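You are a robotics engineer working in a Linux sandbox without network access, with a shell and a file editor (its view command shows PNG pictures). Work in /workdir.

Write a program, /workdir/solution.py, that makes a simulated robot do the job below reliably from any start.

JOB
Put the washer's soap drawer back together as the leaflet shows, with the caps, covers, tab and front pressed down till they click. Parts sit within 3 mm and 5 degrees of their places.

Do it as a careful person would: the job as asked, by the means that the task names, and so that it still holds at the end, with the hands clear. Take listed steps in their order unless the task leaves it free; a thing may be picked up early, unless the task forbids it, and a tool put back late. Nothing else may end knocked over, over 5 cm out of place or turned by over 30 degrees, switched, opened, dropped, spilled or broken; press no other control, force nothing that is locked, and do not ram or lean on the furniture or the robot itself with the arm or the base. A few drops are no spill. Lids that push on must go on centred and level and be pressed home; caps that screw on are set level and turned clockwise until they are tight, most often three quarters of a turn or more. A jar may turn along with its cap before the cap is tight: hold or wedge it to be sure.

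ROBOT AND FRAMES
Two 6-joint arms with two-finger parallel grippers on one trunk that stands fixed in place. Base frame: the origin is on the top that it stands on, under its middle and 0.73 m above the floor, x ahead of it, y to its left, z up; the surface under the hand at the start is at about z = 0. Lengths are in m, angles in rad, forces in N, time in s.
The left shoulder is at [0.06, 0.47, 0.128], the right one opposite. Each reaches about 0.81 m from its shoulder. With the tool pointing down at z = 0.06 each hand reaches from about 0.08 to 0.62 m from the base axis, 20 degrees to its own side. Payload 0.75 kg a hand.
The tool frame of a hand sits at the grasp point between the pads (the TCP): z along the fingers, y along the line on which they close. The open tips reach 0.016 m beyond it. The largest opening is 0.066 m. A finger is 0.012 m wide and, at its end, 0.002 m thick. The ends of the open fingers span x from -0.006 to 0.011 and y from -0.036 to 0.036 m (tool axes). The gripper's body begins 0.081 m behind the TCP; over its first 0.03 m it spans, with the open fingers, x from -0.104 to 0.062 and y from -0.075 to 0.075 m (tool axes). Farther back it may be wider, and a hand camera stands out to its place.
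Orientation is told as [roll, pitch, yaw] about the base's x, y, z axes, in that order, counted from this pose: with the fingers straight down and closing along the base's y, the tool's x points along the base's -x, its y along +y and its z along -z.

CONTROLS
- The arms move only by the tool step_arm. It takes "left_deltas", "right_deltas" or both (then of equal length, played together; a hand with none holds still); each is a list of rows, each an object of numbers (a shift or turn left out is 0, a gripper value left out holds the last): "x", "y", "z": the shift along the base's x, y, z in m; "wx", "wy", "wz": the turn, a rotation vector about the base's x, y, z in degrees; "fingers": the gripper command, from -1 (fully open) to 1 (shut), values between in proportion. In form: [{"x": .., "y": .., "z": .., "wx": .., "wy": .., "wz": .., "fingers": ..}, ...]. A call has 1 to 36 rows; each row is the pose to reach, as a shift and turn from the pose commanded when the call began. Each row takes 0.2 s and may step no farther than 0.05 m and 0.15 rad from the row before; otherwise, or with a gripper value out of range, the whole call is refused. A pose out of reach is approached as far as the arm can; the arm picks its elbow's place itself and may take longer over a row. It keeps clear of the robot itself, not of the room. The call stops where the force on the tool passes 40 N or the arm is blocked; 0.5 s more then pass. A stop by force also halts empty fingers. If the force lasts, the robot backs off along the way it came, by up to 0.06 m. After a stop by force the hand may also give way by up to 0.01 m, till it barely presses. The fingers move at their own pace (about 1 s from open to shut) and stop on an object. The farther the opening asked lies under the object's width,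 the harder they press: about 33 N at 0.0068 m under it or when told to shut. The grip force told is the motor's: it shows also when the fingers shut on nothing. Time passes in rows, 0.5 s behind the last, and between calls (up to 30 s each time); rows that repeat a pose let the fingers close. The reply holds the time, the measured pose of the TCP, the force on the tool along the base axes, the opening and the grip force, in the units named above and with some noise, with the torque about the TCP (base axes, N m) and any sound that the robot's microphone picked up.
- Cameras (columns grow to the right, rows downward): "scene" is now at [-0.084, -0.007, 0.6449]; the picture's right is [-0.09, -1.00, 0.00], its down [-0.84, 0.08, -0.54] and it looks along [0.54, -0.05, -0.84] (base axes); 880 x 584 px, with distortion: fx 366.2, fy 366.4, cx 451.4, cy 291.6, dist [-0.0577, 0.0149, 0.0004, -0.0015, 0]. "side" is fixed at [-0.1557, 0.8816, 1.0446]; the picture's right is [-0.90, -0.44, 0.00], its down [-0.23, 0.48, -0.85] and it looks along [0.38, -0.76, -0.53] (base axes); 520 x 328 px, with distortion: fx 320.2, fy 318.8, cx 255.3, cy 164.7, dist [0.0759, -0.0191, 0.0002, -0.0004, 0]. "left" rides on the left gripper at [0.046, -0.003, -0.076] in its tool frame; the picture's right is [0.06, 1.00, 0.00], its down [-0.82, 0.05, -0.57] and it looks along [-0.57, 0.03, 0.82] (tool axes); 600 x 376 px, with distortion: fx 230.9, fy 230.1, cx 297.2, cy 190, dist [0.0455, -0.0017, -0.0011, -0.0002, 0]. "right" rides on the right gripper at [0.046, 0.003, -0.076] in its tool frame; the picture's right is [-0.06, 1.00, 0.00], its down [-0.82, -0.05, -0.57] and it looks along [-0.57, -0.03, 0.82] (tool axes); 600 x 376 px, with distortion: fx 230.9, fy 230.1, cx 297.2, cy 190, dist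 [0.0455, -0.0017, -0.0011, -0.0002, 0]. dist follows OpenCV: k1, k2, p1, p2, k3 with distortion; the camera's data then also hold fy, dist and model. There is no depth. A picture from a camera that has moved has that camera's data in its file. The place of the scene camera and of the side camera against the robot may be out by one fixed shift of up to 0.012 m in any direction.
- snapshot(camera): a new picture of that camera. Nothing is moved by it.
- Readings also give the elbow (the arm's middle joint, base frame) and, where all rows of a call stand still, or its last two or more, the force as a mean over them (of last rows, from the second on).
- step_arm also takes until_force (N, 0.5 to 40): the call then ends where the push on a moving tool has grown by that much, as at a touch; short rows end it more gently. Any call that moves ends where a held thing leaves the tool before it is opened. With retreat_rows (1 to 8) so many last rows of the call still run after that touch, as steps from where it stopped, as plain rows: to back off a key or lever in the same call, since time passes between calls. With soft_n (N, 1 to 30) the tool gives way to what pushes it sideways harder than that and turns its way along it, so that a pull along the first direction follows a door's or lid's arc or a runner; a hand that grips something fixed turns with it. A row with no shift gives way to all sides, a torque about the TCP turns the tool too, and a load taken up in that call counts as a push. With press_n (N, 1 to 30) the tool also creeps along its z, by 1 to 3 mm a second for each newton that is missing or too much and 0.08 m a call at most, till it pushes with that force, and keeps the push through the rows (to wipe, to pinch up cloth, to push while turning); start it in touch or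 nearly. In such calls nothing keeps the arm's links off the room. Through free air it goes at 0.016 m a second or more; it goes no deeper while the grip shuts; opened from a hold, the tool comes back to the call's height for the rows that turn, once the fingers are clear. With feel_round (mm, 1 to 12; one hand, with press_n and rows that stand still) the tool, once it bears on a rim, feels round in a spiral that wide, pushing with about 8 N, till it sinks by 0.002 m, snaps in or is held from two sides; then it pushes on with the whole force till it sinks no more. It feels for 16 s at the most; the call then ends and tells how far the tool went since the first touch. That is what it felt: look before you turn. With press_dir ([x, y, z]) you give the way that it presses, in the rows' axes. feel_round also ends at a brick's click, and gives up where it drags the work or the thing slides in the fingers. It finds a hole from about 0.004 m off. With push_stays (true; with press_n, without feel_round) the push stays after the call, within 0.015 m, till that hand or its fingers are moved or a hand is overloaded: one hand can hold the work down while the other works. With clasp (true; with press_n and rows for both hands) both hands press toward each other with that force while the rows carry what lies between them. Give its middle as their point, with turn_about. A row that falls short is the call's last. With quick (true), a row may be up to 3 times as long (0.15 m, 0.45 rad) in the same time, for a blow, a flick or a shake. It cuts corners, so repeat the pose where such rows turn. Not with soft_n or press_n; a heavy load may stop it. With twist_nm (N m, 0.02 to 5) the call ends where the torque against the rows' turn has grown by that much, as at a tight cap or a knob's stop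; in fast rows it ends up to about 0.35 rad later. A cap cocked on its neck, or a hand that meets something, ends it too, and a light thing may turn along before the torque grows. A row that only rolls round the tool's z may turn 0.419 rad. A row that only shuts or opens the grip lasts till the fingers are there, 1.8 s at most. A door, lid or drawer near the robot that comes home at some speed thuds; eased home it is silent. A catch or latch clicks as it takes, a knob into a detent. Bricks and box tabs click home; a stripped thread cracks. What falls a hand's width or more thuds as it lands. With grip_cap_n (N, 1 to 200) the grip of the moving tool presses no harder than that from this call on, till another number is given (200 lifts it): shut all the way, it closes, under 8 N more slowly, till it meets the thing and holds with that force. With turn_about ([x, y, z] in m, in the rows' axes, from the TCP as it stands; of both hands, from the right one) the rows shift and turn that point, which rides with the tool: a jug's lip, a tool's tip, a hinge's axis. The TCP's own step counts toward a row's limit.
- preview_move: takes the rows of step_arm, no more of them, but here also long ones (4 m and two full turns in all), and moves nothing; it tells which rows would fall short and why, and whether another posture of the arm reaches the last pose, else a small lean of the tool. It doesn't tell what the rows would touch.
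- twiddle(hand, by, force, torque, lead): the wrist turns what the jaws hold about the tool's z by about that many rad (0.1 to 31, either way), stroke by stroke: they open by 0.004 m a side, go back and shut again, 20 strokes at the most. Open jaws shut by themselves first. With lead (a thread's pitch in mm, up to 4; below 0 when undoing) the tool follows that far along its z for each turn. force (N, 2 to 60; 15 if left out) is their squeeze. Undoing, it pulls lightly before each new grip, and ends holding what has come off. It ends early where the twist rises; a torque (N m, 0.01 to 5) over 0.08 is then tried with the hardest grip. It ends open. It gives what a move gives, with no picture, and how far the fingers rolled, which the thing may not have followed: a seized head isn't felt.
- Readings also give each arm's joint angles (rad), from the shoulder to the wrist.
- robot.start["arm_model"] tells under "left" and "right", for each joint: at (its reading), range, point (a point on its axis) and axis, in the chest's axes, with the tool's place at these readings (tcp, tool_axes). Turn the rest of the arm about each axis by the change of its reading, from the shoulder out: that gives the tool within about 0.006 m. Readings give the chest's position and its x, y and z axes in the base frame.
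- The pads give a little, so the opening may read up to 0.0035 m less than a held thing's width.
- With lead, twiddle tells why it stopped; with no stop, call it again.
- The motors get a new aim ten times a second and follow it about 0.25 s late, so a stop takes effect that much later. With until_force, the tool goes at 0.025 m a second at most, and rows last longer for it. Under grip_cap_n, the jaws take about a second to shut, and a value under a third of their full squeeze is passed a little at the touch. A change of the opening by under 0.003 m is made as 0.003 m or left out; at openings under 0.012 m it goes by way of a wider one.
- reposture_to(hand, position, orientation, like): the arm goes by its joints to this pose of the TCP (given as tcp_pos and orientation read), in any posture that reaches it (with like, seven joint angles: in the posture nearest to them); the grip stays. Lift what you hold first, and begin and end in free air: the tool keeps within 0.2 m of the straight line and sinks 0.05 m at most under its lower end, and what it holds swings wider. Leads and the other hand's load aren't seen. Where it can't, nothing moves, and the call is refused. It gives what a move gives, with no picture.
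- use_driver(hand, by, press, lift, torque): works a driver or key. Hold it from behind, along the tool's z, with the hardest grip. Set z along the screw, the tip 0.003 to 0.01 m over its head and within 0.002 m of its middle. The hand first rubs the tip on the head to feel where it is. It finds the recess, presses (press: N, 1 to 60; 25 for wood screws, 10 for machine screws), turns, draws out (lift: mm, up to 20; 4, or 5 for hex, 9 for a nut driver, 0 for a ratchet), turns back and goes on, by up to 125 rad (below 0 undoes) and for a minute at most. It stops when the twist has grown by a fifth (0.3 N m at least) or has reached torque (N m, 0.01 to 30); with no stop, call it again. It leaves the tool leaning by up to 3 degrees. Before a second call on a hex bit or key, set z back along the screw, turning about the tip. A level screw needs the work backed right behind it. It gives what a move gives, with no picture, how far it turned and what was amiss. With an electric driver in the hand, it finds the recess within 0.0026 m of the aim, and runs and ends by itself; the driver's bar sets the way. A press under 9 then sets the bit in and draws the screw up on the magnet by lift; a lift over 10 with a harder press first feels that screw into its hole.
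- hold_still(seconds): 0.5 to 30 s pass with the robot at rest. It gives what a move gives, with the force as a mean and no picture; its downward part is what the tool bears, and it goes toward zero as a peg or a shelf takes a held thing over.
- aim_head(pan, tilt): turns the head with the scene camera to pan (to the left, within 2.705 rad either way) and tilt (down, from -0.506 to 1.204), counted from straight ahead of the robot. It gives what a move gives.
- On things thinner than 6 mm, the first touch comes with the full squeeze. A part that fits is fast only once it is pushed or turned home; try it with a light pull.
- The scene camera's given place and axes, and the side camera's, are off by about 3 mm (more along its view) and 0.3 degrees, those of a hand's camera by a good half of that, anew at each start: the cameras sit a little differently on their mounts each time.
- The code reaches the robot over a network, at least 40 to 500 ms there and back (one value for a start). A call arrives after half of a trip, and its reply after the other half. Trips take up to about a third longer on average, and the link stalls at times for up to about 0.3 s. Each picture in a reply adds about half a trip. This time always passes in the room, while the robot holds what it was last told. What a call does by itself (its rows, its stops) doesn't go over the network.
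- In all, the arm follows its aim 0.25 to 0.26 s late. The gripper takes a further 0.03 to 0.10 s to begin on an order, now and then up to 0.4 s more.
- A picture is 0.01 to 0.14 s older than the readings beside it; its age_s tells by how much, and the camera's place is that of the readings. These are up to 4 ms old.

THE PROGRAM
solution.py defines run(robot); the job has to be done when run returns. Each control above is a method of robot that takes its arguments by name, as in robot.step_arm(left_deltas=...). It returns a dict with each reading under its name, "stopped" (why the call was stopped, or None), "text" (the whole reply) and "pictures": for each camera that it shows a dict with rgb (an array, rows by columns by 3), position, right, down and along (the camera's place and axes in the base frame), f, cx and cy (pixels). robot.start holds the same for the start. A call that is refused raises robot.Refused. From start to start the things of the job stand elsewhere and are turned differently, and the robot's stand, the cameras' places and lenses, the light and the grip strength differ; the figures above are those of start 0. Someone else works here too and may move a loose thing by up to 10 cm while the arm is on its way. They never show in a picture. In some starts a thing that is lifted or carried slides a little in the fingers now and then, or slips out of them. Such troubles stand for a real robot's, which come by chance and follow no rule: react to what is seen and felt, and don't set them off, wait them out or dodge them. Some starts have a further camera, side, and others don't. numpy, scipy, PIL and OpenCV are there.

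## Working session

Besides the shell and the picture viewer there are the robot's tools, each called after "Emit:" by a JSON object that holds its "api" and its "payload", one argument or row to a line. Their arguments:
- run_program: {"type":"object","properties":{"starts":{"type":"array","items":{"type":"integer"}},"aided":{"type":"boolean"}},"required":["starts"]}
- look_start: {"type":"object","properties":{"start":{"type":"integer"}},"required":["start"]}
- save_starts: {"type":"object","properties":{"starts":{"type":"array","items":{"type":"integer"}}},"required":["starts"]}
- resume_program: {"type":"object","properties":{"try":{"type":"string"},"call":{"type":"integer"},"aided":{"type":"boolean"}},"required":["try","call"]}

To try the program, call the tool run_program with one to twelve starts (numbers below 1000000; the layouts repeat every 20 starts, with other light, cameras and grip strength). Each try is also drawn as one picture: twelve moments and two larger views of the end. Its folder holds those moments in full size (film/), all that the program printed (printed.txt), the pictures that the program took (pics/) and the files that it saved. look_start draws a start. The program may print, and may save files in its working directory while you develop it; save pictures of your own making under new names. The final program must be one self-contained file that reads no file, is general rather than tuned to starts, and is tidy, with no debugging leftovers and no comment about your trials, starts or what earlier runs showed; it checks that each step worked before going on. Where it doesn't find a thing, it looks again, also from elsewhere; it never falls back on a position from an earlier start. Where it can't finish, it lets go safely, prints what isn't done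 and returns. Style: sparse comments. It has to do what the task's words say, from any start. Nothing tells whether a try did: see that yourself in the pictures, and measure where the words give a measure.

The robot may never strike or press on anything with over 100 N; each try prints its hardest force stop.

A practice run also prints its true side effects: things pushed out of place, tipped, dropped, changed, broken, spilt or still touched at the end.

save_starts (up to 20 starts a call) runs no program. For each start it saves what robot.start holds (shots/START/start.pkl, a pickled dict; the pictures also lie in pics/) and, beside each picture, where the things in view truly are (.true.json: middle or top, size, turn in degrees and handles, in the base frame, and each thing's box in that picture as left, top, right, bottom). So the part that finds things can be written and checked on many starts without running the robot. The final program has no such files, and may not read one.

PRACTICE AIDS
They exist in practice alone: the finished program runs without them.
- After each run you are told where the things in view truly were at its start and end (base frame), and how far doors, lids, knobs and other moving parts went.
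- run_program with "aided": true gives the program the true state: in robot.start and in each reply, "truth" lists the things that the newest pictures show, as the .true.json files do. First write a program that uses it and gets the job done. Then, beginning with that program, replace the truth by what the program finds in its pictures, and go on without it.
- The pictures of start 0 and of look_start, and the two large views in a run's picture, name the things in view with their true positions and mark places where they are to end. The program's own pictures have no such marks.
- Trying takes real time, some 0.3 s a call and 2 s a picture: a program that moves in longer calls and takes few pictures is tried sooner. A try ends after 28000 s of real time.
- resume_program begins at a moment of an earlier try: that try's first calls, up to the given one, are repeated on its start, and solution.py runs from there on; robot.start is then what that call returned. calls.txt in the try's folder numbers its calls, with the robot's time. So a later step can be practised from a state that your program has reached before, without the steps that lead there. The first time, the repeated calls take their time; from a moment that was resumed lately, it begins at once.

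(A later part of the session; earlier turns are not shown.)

```bash
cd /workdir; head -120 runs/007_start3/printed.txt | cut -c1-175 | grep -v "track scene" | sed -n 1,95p
```

```text
[2 5s]     move left 13 [329.3 470.6 199.2] miss [-0.7  0.6  9.2] 1.0deg F [ 0.2 -0.4  1.2] w 65.9 
[3 9s]     move right 11 [ 330.5 -470.8  194. ] miss [ 0.5 -0.8  4. ] 1.2deg F [ 1.7  0.6 -1.2] w 65.9 
[6 43s]     move left 17 [326.2 -29.6 146.4] miss [ -4.2   0.3 -11.2] 1.4deg F [-3.6  4.7 -1.3] w 65.9 
[7 43s]   track left tub ok 990/0.90/296 984/0.90/295  [378.2 -68.8  29. ] err [ 3.2 -3.8 -0. ]
[8 48s]     move left 13 [286.7 -47.7 136.1] miss [ -0.8   1.3 -10.3] 1.4deg F [-0.5  1.  -0.7] w 65.9 
[9 48s]   track left tub ok 1223/0.89/354 1224/0.89/354  [378.  -69.1  29. ] err [ 3.  -4.1 -0. ]
[10 54s]     move left 21 [345.8  12.5 126.4] miss [-5.6 -0.8 -4.7] 2.8deg F [-1.2  2.6 -0.4] w 65.9 
[11 54s]   track left tub FAIL 110/0.10/38 437/0.43/135 JUMP [378.  -69.1  29. ] err [ 46.  -38.1  -0. ]
[12 60s]     move left 23 [331.5 471.  199.5] miss [1.5 1.  9.5] 0.7deg F [ 1.5 -0.5  1.2] w 65.9 
[13 64s]     move right 13 [319.  -99.7 153.6] miss [-2.2  1.1 -2.1] 0.3deg F [ 0.  -1.1 -0.3] w 65.9 
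[14 64s]   track right tub FAIL 278/0.26/89 378/0.33/113 JUMP [378.  -69.1  29. ] err [ 46.  -38.1  -0. ]
[15 69s]     move right 11 [306.7 -72.  155.6] miss [ 0.1  0.6 -0.1] 1.1deg F [1.5 0.1 0.4] w 65.9 
[16 69s]   track right tub FAIL 268/0.19/92 396/0.30/125 JUMP [378.  -69.1  29. ] err [ 46.  -38.1  -0. ]
[17 76s]     move right 24 [ 346.  -150.9  125.7] miss [-5.5 -1.  -4. ] 2.4deg F [ 0.1 -0.5 -1.3] w 65.9 
[18 76s]   track right tub FAIL 280/0.26/89 482/0.51/142 JUMP [378.  -69.1  29. ] err [ 46.  -38.1  -0. ]
[19 82s]     move right 23 [ 331.3 -468.4  200.9] miss [ 1.3  1.6 10.9] 1.5deg F [-1.1  0.4  0. ] w 65.9 
[20 82s] PLAN long cap (bleach) left table cost 0.0 pick yaw -52 lean 0; goal yaw -75 lean 0 cpu 32
[21 87s]     move left 11 [297.  174.8 103.3] miss [-1.3  0.9  4.6] 0.8deg F [-1.   0.9  0.3] w 65.9 
[22 87s]   track left long cap (bleach) ok 53/0.96/14 53/0.96/14  at [292.  174.   28.9] up 1.00 yaw -53 err [ 3.  -4.  -0.1]
[22 87s] PICK long cap (bleach)
[23 90s]     move left 3 [292.6 173.4  74.2] miss [-0.7  1.6  1.8] 0.2deg F [-1.4  0.4  0.3] w 32.0 
[24 91s]     move left 2 [294.  170.9  73.7] miss [ 0.7 -0.9  1.3] 0.4deg F [ 0.9 -0.2 -1.1] w 32.0 
[25 93s]     move left 2 [293.2 172.6  72.3] miss [-0.1  0.9 -0. ] 0.2deg F [-1.1  0.7 -0.7] w 32.0 
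[26 93s]   track left long cap (bleach) ok 55/1.00/12 55/1.00/13  at [292.5 174.1  28.2] up 1.00 yaw -53 err [ 3.5 -3.9 -0.8]
[27 96s]     move left 4 [292.8 172.3  48.3] miss [-1.1  0.3  0.6] 0.2deg F [-0.1  0.9 -0.1] w 32.0 
[28 97s]     move left 2 [293.9 171.1  47.8] miss [-0.1 -0.9  0.1] 0.2deg F [ 0.6 -0.1 -0.5] w 32.0 
[29 99s]     move left 2 [294.  170.5  46.6] miss [ 0.  -1.5 -1. ] 0.4deg F [ 2.3 -2.9 -0.1] w 32.0 
[30 101s]     move left 2 [293.2 172.5  47.8] miss [-0.7  0.5  0.2] 0.2deg F [ 1.1 -0.1  0.3] w 32.0 
[31 102s]     move left 2 [294.  171.4  47.8] miss [ 0.1 -0.6  0.1] 0.2deg F [-0.1 -1.8 -0.8] w 32.0 
[32 104s]     fingers left 0 -> 18.2
[33 107s]     move left 5 [294.6 170.9  81.7] miss [ 0.5 -0.4 -0.9] 0.1deg F [ 0.3 -0.5 -1.1] w 18.2 
[34 107s]   track left long cap (bleach) ok 28/0.93/7 32/1.00/8  at [292.3 173.5  62.3] up 1.00 yaw -52 err [ 3.3 -3.5 -0.7]
[34 107s] SET_DOWN long cap (bleach)
[35 110s]     move left 9 [173.2 -20.3  66.5] miss [-1.4  1.4 -6.2] 0.6deg F [ 0.5  1.4 -0.8] w 18.2 
[36 110s]   track left long cap (bleach) ok 31/0.94/7 30/0.94/7  at [172.2 -18.   46.7] up 1.00 yaw -75 err [ 3.2 -4.  -2.3]
[37 113s]     move left 3 [172.6 -21.9  46.8] miss [-2.3 -0.4  0.9] 0.4deg F [-0.3  0.4  0.5] w 18.2 
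[38 115s]     PUSH left 4 [174.7 -22.6  39.7] miss [-0.2 -1.2  0.3] 0.8deg F [ 0.9 -0.8  1.6] w 18.2 at [172.9 -20.5  19.8] up 1.00 yaw -75
[39 116s]     fingers left 30 -> 30.2
[40 118s]     move left 5 [175.1 -21.8  74.2] miss [-0.1 -1.  -4.4] 0.1deg F [ 1.6 -3.3 -0.5] w 30.2 
[40 118s] PLAN long cap (bleach) right seat cost 0.1 pick yaw 75 lean 0; goal yaw 0 lean 0 cpu 33
[41 124s]     move left 18 [330.8 470.6 198.6] miss [0.8 0.6 8.6] 0.1deg F [-1.  -0.2 -0.4] w 30.2 
[42 128s]     move right 17 [172.6 -18.4  95.7] miss [-1.1 -0.   0.2] 0.8deg F [-0.4 -1.1  0.4] w 65.9 
[43 128s]   track right long cap (bleach) ok 55/1.00/15 55/1.00/15  at [173.2 -20.7  21. ] up 1.00 yaw 75 err [ 3.2 -4.7  0. ]
[43 128s] PICK long cap (bleach)
[44 131s]     move right 3 [172.1 -18.9  61.4] miss [-1.8 -0.6 -3.1] 0.4deg F [-1.  -2.1  0. ] w 32.0 
[45 132s]     move right 2 [173.6 -16.8  63.9] miss [-0.3  1.5 -0.6] 0.2deg F [0.7 0.2 0.6] w 32.0 
[46 134s]     move right 2 [172.7 -20.   59.9] miss [-1.2 -1.7 -4.6] 0.4deg F [ 0.2 -1.6  0. ] w 32.0 
[47 136s]     move right 2 [174.1 -15.6  65.3] miss [0.2 2.7 0.8] 0.5deg F [0.4 1.5 1.3] w 32.0 
[48 138s]     move right 2 [173.4 -18.5  63.8] miss [-0.5 -0.2 -0.7] 0.2deg F [-0.2 -0.2 -0.4] w 32.0 
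[49 138s]   track right long cap (bleach) ok 55/1.00/15 55/1.00/15  at [173.3 -20.5  21. ] up 1.00 yaw 75 err [ 3.3 -4.5  0. ]
[50 140s]     move right 2 [172.9 -17.8  63.2] miss [-1.1  0.3 -1.3] 0.2deg F [-0.7  0.9  0.7] w 32.0 
[51 142s]     move right 2 [173.5 -16.4  65. ] miss [-0.5  1.7  0.5] 0.3deg F [ 1.   1.9 -0.3] w 32.0 
[52 143s]     move right 2 [173.  -18.8  62.4] miss [-1.  -0.7 -2.1] 0.1deg F [ 0.   0.3 -0.6] w 32.0 
[53 145s]     move right 2 [173.7 -18.3  64. ] miss [-0.3 -0.2 -0.5] 0.1deg F [0.4 0.8 0. ] w 32.0 
[54 147s]     move right 4 [173.8 -18.4  42.2] miss [-0.1 -0.3  1.7] 0.3deg F [ 0.5 -0.3  0.2] w 32.0 
[55 149s]     move right 2 [174.7 -17.6  40.3] miss [ 0.7  0.6 -0.2] 0.4deg F [ 0.1  0.8 -0.3] w 32.0 
[56 151s]     move right 2 [173.8 -18.9  40.3] miss [-0.1 -0.8 -0.2] 0.3deg F [ 0.4 -1.4 -0.4] w 32.0 
[57 153s]     move right 2 [174.5 -18.1  40.2] miss [ 0.5  0.1 -0.3] 0.2deg F [ 0.1 -0.4  0. ] w 32.0 
[58 154s]     fingers right 0 -> 18.6
[59 157s]     move right 5 [173.8 -17.6  73.3] miss [-0.2  0.8 -2.1] 0.2deg F [-0.2  0.7 -0.7] w 18.6 
[60 157s]   track right long cap (bleach) ok 31/1.00/8 31/1.00/8  at [172.4 -20.1  54. ] up 1.00 yaw 75 err [ 2.4 -4.1 -0. ]
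[60 157s] INSERT long cap (bleach)
[61 163s]     move right 21 [353.9 -67.9  98. ] miss [3.2 1.7 4.4] 1.4deg F [1.6 2.9 6.6] w 18.2 
[62 169s]     move left 26 [348.1  58.  128.4] miss [-3.3  2.2 -4.5] 1.8deg F [-1.9  1.  -0.4] w 65.9 
[63 169s]   track left tub FAIL 105/0.10/37 474/0.48/140 JUMP [377.6 -69.2  28.9] err [ 45.6 -32.2  -0.1]
[63 169s]   track left long cap (bleach) ok 30/1.00/8 30/1.00/8  seat [ 4.6  2.  54.2] [ 0.3 -1.1 -0.1] err [ 4.  -4.5 -0.8]
[64 169s]   track right tub FAIL 57/0.10/22 60/0.11/22  [377.4 -69.3  29. ] err [ 45.4 -32.3  -0. ]
[64 169s]   track right long cap (bleach) ok 23/0.74/6 32/1.00/9 JUMP seat [ 2.9  1.8 54.6] [ 0.1  1.3 -0.1] err [ 3.2 -4.5 -0.4]
[65 173s]     move right 3 [351.7 -68.9  98.6] miss [1.7 0.9 9.1] 1.8deg F [0.8 0.3 5.5] w 18.2 
[66 174s]     move right 3 [351.6 -69.   98.6] miss [1.6 0.8 9.1] 1.4deg F [ 0.1 -2.3  7.3] w 18.2 
[67 176s]     move right 3 [352.7 -69.6  97.8] miss [2.7 0.2 8.3] 1.5deg F [0.7 0.2 9.8] w 17.9 
[68 178s]     move right 2 [352.6 -69.6  97.8] miss [2.6 0.2 8.3] 1.3deg F [ 1.1  1.1 13.4] w 17.9 
[69 180s]     move right 2 [352.5 -69.7  97.7] miss [2.5 0.1 8.2] 1.2deg F [-0.5 -0.5 11.7] w 17.9 
[70 182s]     move right 2 [352.6 -69.2  97.4] miss [2.5 0.6 7.8] 1.1deg F [-0.5 -2.3 13.8] w 17.9 
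[71 182s]   track left tub FAIL 103/0.09/38 489/0.48/142 JUMP [377.4 -69.3  29. ] err [ 45.4 -32.3  -0. ]
[71 182s]   track left long cap (bleach) ok 28/0.93/8 27/0.93/7  seat [ 3.5  0.5 53.9] [ 0.4 -1.1 -0.1] err [ 2.9 -4.9 -1.1]
[72 182s]   track right tub FAIL 56/0.10/22 84/0.14/29 JUMP [377.4 -69.3  29. ] err [ 45.4 -32.3  -0. ]
[72 182s]   track right long cap (bleach) ok 25/0.78/7 33/1.00/9 JUMP seat [ 2.2  0.1 54.5] [ 0.1  1.8 -0. ] err [ 2.7 -5.2 -0.5]
[73 185s]     move right 3 [352.4 -69.9  97.2] miss [ 2.9 -0.1  8.3] 1.2deg F [-1.3 -1.6 16.9] w 17.8 
[74 187s]     move right 2 [352.7 -70.   95.3] miss [ 3.2 -0.2  6.4] 1.0deg F [-1.4 -3.  16.9] w 17.4 
[75 188s]     move right 2 [352.6 -70.   95.2] miss [ 3.1 -0.2  6.3] 1.0deg F [ 0.  -0.3 21.6] w 17.4 
[76 190s]     move right 2 [352.7 -69.9  95. ] miss [ 3.2 -0.2  6.1] 0.7deg F [-1.3 -3.7 20.6] w 17.4 
[77 192s]     move right 2 [352.7 -69.7  94.9] miss [3.2 0.  6. ] 0.8deg F [-0.7 -1.9 25.5] w 17.4 
[78 194s]     move right 2 [352.4 -69.   90.4] miss [2.9 0.7 1.5] 0.6deg F [-0.6 -1.1 19.8] w 17.3 
[79 194s]   track left tub FAIL 98/0.09/34 487/0.48/138 JUMP [377.4 -69.3  29. ] err [ 45.4 -32.3  -0. ]
[79 194s]   track left long cap (bleach) ok 13/0.41/4 24/1.00/6 JUMP seat [ 4.  -1.6 52.8] [-0.5 -1.6 -0.2] err [ 3.2 -6.6 -2.2]
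[80 194s]   track right tub FAIL 47/0.09/19 68/0.12/23 JUMP [377.4 -69.2  29. ] err [ 45.4 -32.2  -0. ]
[80 194s]   track right long cap (bleach) ok 28/1.00/7 28/1.00/7  seat [ 2.8  0.1 53.4] [ 0.2  3.2 -0.2] err [ 3.8 -5.1 -1.6]
[81 196s]     move right 2 [351.4 -69.9  89.9] miss [ 3.6 -0.4  6.8] 1.4deg F [-0.1 -2.3 23.9] w 17.3 
[82 198s]     move right 2 [351.4 -69.4  89.7] miss [3.7 0.1 6.7] 0.9deg F [-0.7 -3.2 25.5] w 17.3 
[83 200s]     move right 2 [351.5 -69.   88.4] miss [3.8 0.5 5.3] 0.8deg F [ 0.4 -2.8 28.3] w 17.3 
[84 202s]     move right 2 [351.5 -68.9  87.5] miss [3.8 0.6 4.4] 0.9deg F [ 2.1 -1.5 29.6] w 17.3 
[85 204s]     move right 2 [348.6 -69.5  78.5] miss [ 0.8  0.  -4.6] 0.2deg F [ 2.1  0.3 22.3] w 17.3 
[86 205s]     move right 2 [348.1 -69.6  78.6] miss [ 0.4 -0.1 -4.5] 0.4deg F [ 1.5  1.5 22.3] w 17.3 
[87 205s]   track left tub FAIL 92/0.08/37 472/0.48/139 JUMP [377.4 -69.2  29. ] err [ 45.4 -32.2  -0. ]
```

View /workdir/runs/007_start3/film.png

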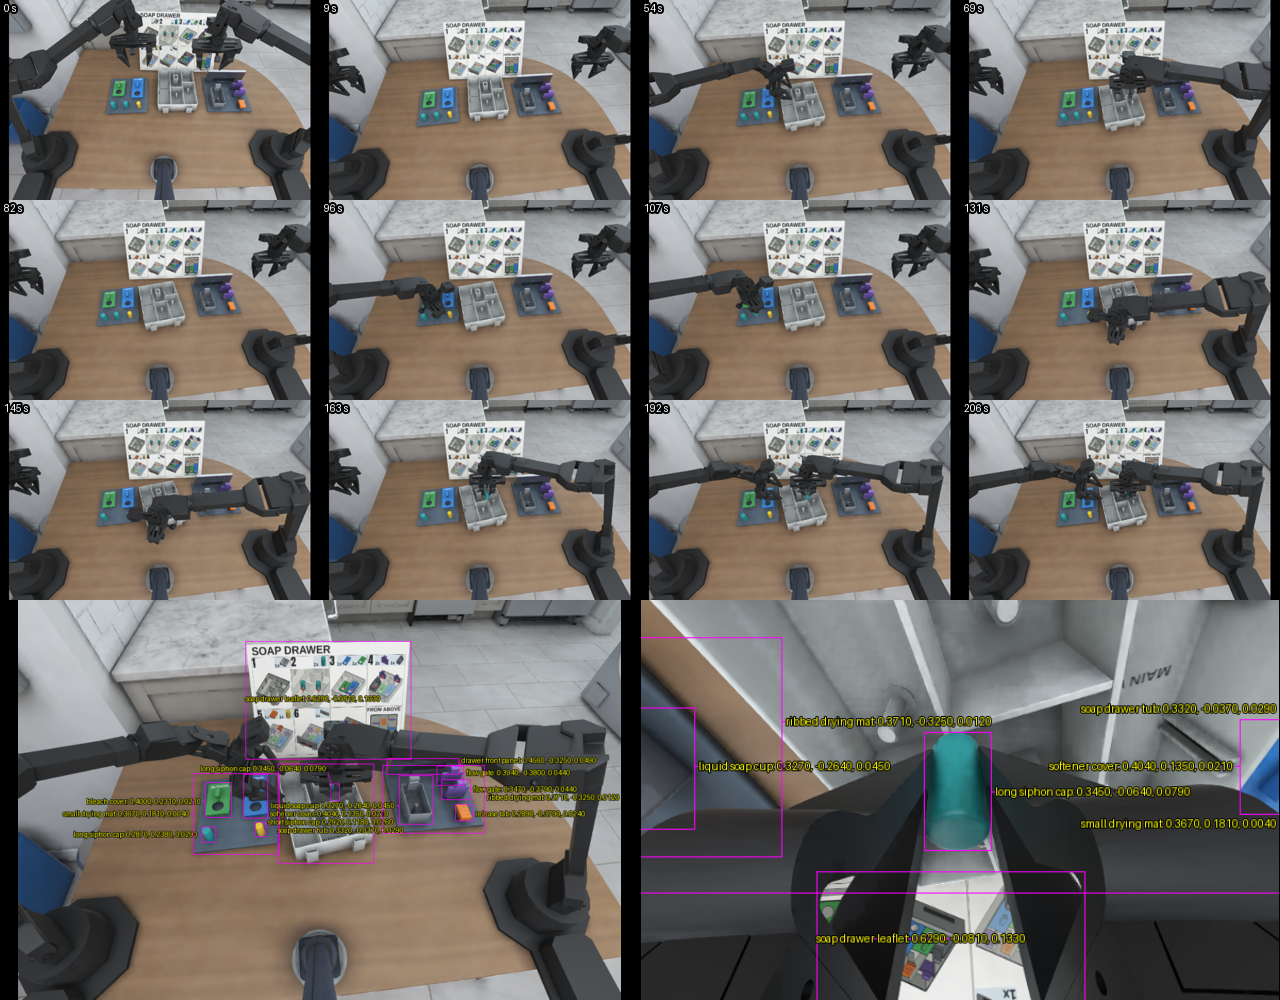

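```bash
cd /workdir; ls dev dev/src; wc -l dev/src/*; cat dev/build.sh; cat dev/debug.py
```

```text
dev:
arm3.pkl
base0.py
base1.py
build.sh
cams004.pkl
cover_par.pkl
debug.py
e1.py
e2.py
e3.py
kin.py
m_cover.py
m_right.py
m_tub.py
src
t1.py
t10.py
t11.py
t2.py
t3.py
t4.py
t5.py
t6.py
t7.py
t8.py
t9.py
tools.py
tub_par.pkl
vis.py

dev/src:
1_geometry.py
2_shapes.py
3_pictures.py
4_things.py
5_arms.py
6_world.py
7_plans.py
8_job.py
   98 dev/src/1_geometry.py
  138 dev/src/2_shapes.py
  220 dev/src/3_pictures.py
   78 dev/src/4_things.py
  193 dev/src/5_arms.py
  209 dev/src/6_world.py
  179 dev/src/7_plans.py
  176 dev/src/8_job.py
 1291 total
#!/bin/bash
# build.sh [extra.py ...] : development build; build.sh final : the program alone
cd /workdir/dev
if [ "$1" = final ]; then cat src/[1-9]_*.py > ../solution.py; else cat src/[1-9]_*.py debug.py "$@" > ../solution.py; fi
python3 -m py_compile ../solution.py && wc -l ../solution.py

# ======================================================== development only
import pickle, time, traceback, sys
np.set_printoptions(precision=1, suppress=True, linewidth=220)
LOG = dict(calls=[], views=[])
CFG = {}
class Recorder:
    def __init__(s, robot): s.robot, s.start, s.Refused, s.truth, s.t = robot, robot.start, robot.Refused, {}, 0; s.note(robot.start)
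    def note(s, r):
        s.t = r.get('t', s.t)
        if r.get('truth') and r.get('pictures'): s.truth = r['truth']
    def __getattr__(s, name):
        def call(**kw):
            r = getattr(s.robot, name)(**kw); s.note(r)
            LOG['calls'].append((name, kw, {k: ({c: {a: b for a, b in p.items() if a != 'rgb'} for c, p in v.items()} if k == 'pictures' else v) for k, v in r.items()}))
            extra = [l for l in r['text'].split('\n') if name != 'snapshot' and not l.startswith(('left_', 'right_', 'chest', 'head', 't:', 'stops so', 'truth')) and 'joints allow' not in l]
            if extra: say('  ROBOT', extra)
            return r
        return call
def say(*a): print(f'[{len(LOG["calls"])} {REC.t:.0f}s]', *a)
KEY = {'tub': 'tub', 'leaflet': 'leaflet', 'liquid': 'cup', 'release': 'tab', 'front': 'panel', 'long': 'long', 'short': 'short', 'softener': 'softener', 'bleach': 'bleach', 'right': 'gate', 'left': 'gate'}
def truth_err(w, thing):
    tub = [t for t in REC.truth if 'tub' in t['name']]
    c = [t for t in REC.truth if KEY[thing.name.split()[0]] in t['name']]
    if not c: return ''
    e = min((thing.middle() - t['centre'] for t in c), key=norm)
    return f'err {e * 1000}'
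def rel(thing):
    if thing.host is None or thing.host.T is None or thing.T is None: return ''
    D = inv(seat_of(thing)) @ thing.place(); D = min(thing.spun(D), key=lambda T: norm(turn_of(T)))
    return f'seat {D[:3,3]*1000} {turn_of(D)/DEG}' if norm(D[:2, 3]) < 0.02 else f'at {thing.middle()*1000} up {thing.place()[2,2]:.2f} yaw {yaw_of(thing.place())/DEG:.0f}'
def wrap(cls, name, after=None, before=None):
    f = getattr(cls, name)
    def g(*a, **k):
        if before: before(*a, **k)
        r = f(*a, **k)
        if after: after(r, *a, **k)
        return r
    setattr(cls, name, g)
_fit = fit; FITS = []
def fit(*a, **k):
    r = _fit(*a, **k); FITS.append(r); return r
def after_track(r, w, eye, view, thing):
    a, b = FITS[-2:]
    sd = np.sqrt(np.diag(w.P)[thing.span])
    say(' ', 'track', eye.name, thing.name, 'ok' if r else 'FAIL', f'{a.count}/{a.share:.2f}/{a.support:.0f} {b.count}/{b.share:.2f}/{b.support:.0f}', 'JUMP' if b.support > 1.1 * a.support + 1 else '', rel(thing) if thing.host else thing.middle() * 1000, truth_err(w, thing))
    LOG['views'].append(dict(call=SNAP[0], cam=eye.name, T=view.T.copy(), thing=thing.name, ok=r, places={t.name: t.place() for t in w.things if t.T is not None}, hands=[(a.name, a.tool(), a.width) for a in w.arms], balance=eye.balance))
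SNAP = [0]
def after_snap(r, w, eye): SNAP[0] = len(LOG['calls'])
wrap(World, 'track', after_track); wrap(World, 'snap', after_snap)
wrap(World, 'find', lambda r, w, eye, view, thing, within=None: r or say('  find FAILED', eye.name, thing.name))
def after_plan(m, p, thing):
    a, b = m.start @ inv(m.hold), m.goal @ inv(m.hold)
    say('PLAN', thing.name, m.arm.name, 'seat' if m.seats else 'table', f'cost {m.cost:.1f} pick yaw {m.arm.heading(a)[0]/DEG:.0f} lean {lean(a)/DEG:.0f}; goal yaw {m.arm.heading(b)[0]/DEG:.0f} lean {lean(b)/DEG:.0f} cpu {time.process_time():.0f}')
wrap(Planner, 'plan', after_plan)
def after_follow(r, arm, poses, width=None, free=True):
    T = arm.tool(); e = T[:3, 3] - poses[-1][:3, 3]
    if CFG.get('moves', 1) or not free: say('   ', 'move' if free else 'PUSH', arm.name, len(poses), T[:3, 3] * 1000, 'miss', e * 1000, f'{norm(turn_of(inv(T) @ poses[-1]))/DEG:.1f}deg', 'F', arm.force, f'w {arm.width*1000:.1f}', rel(arm.held) if arm.held and not free else '')
wrap(Arm, 'follow', after_follow)
wrap(Arm, 'set_fingers', lambda r, arm, w: say('    fingers', arm.name, f'{w*1000:.0f} -> {arm.width*1000:.1f}'))
for n in ('pick', 'set_down', 'insert', 'press', 'locate'):
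    if hasattr(Job, n): wrap(Job, n, before=lambda j, thing, *a, n=n, **k: say(n.upper(), thing.name))
wrap(Trouble, '__init__', lambda r, s, *a: say('TROUBLE', *a))
def main(job): job.run()
def run(robot):
    global REC, JOB
    REC = Recorder(robot); LOG['start'] = robot.start
    try:
        JOB = Job(REC); main(JOB)
    except Exception: traceback.print_exc(file=sys.stdout)
    finally:
        say('END cpu', time.process_time())
        if not getattr(robot, 'replay', False): pickle.dump(LOG, open('log.pkl', 'wb'))
```

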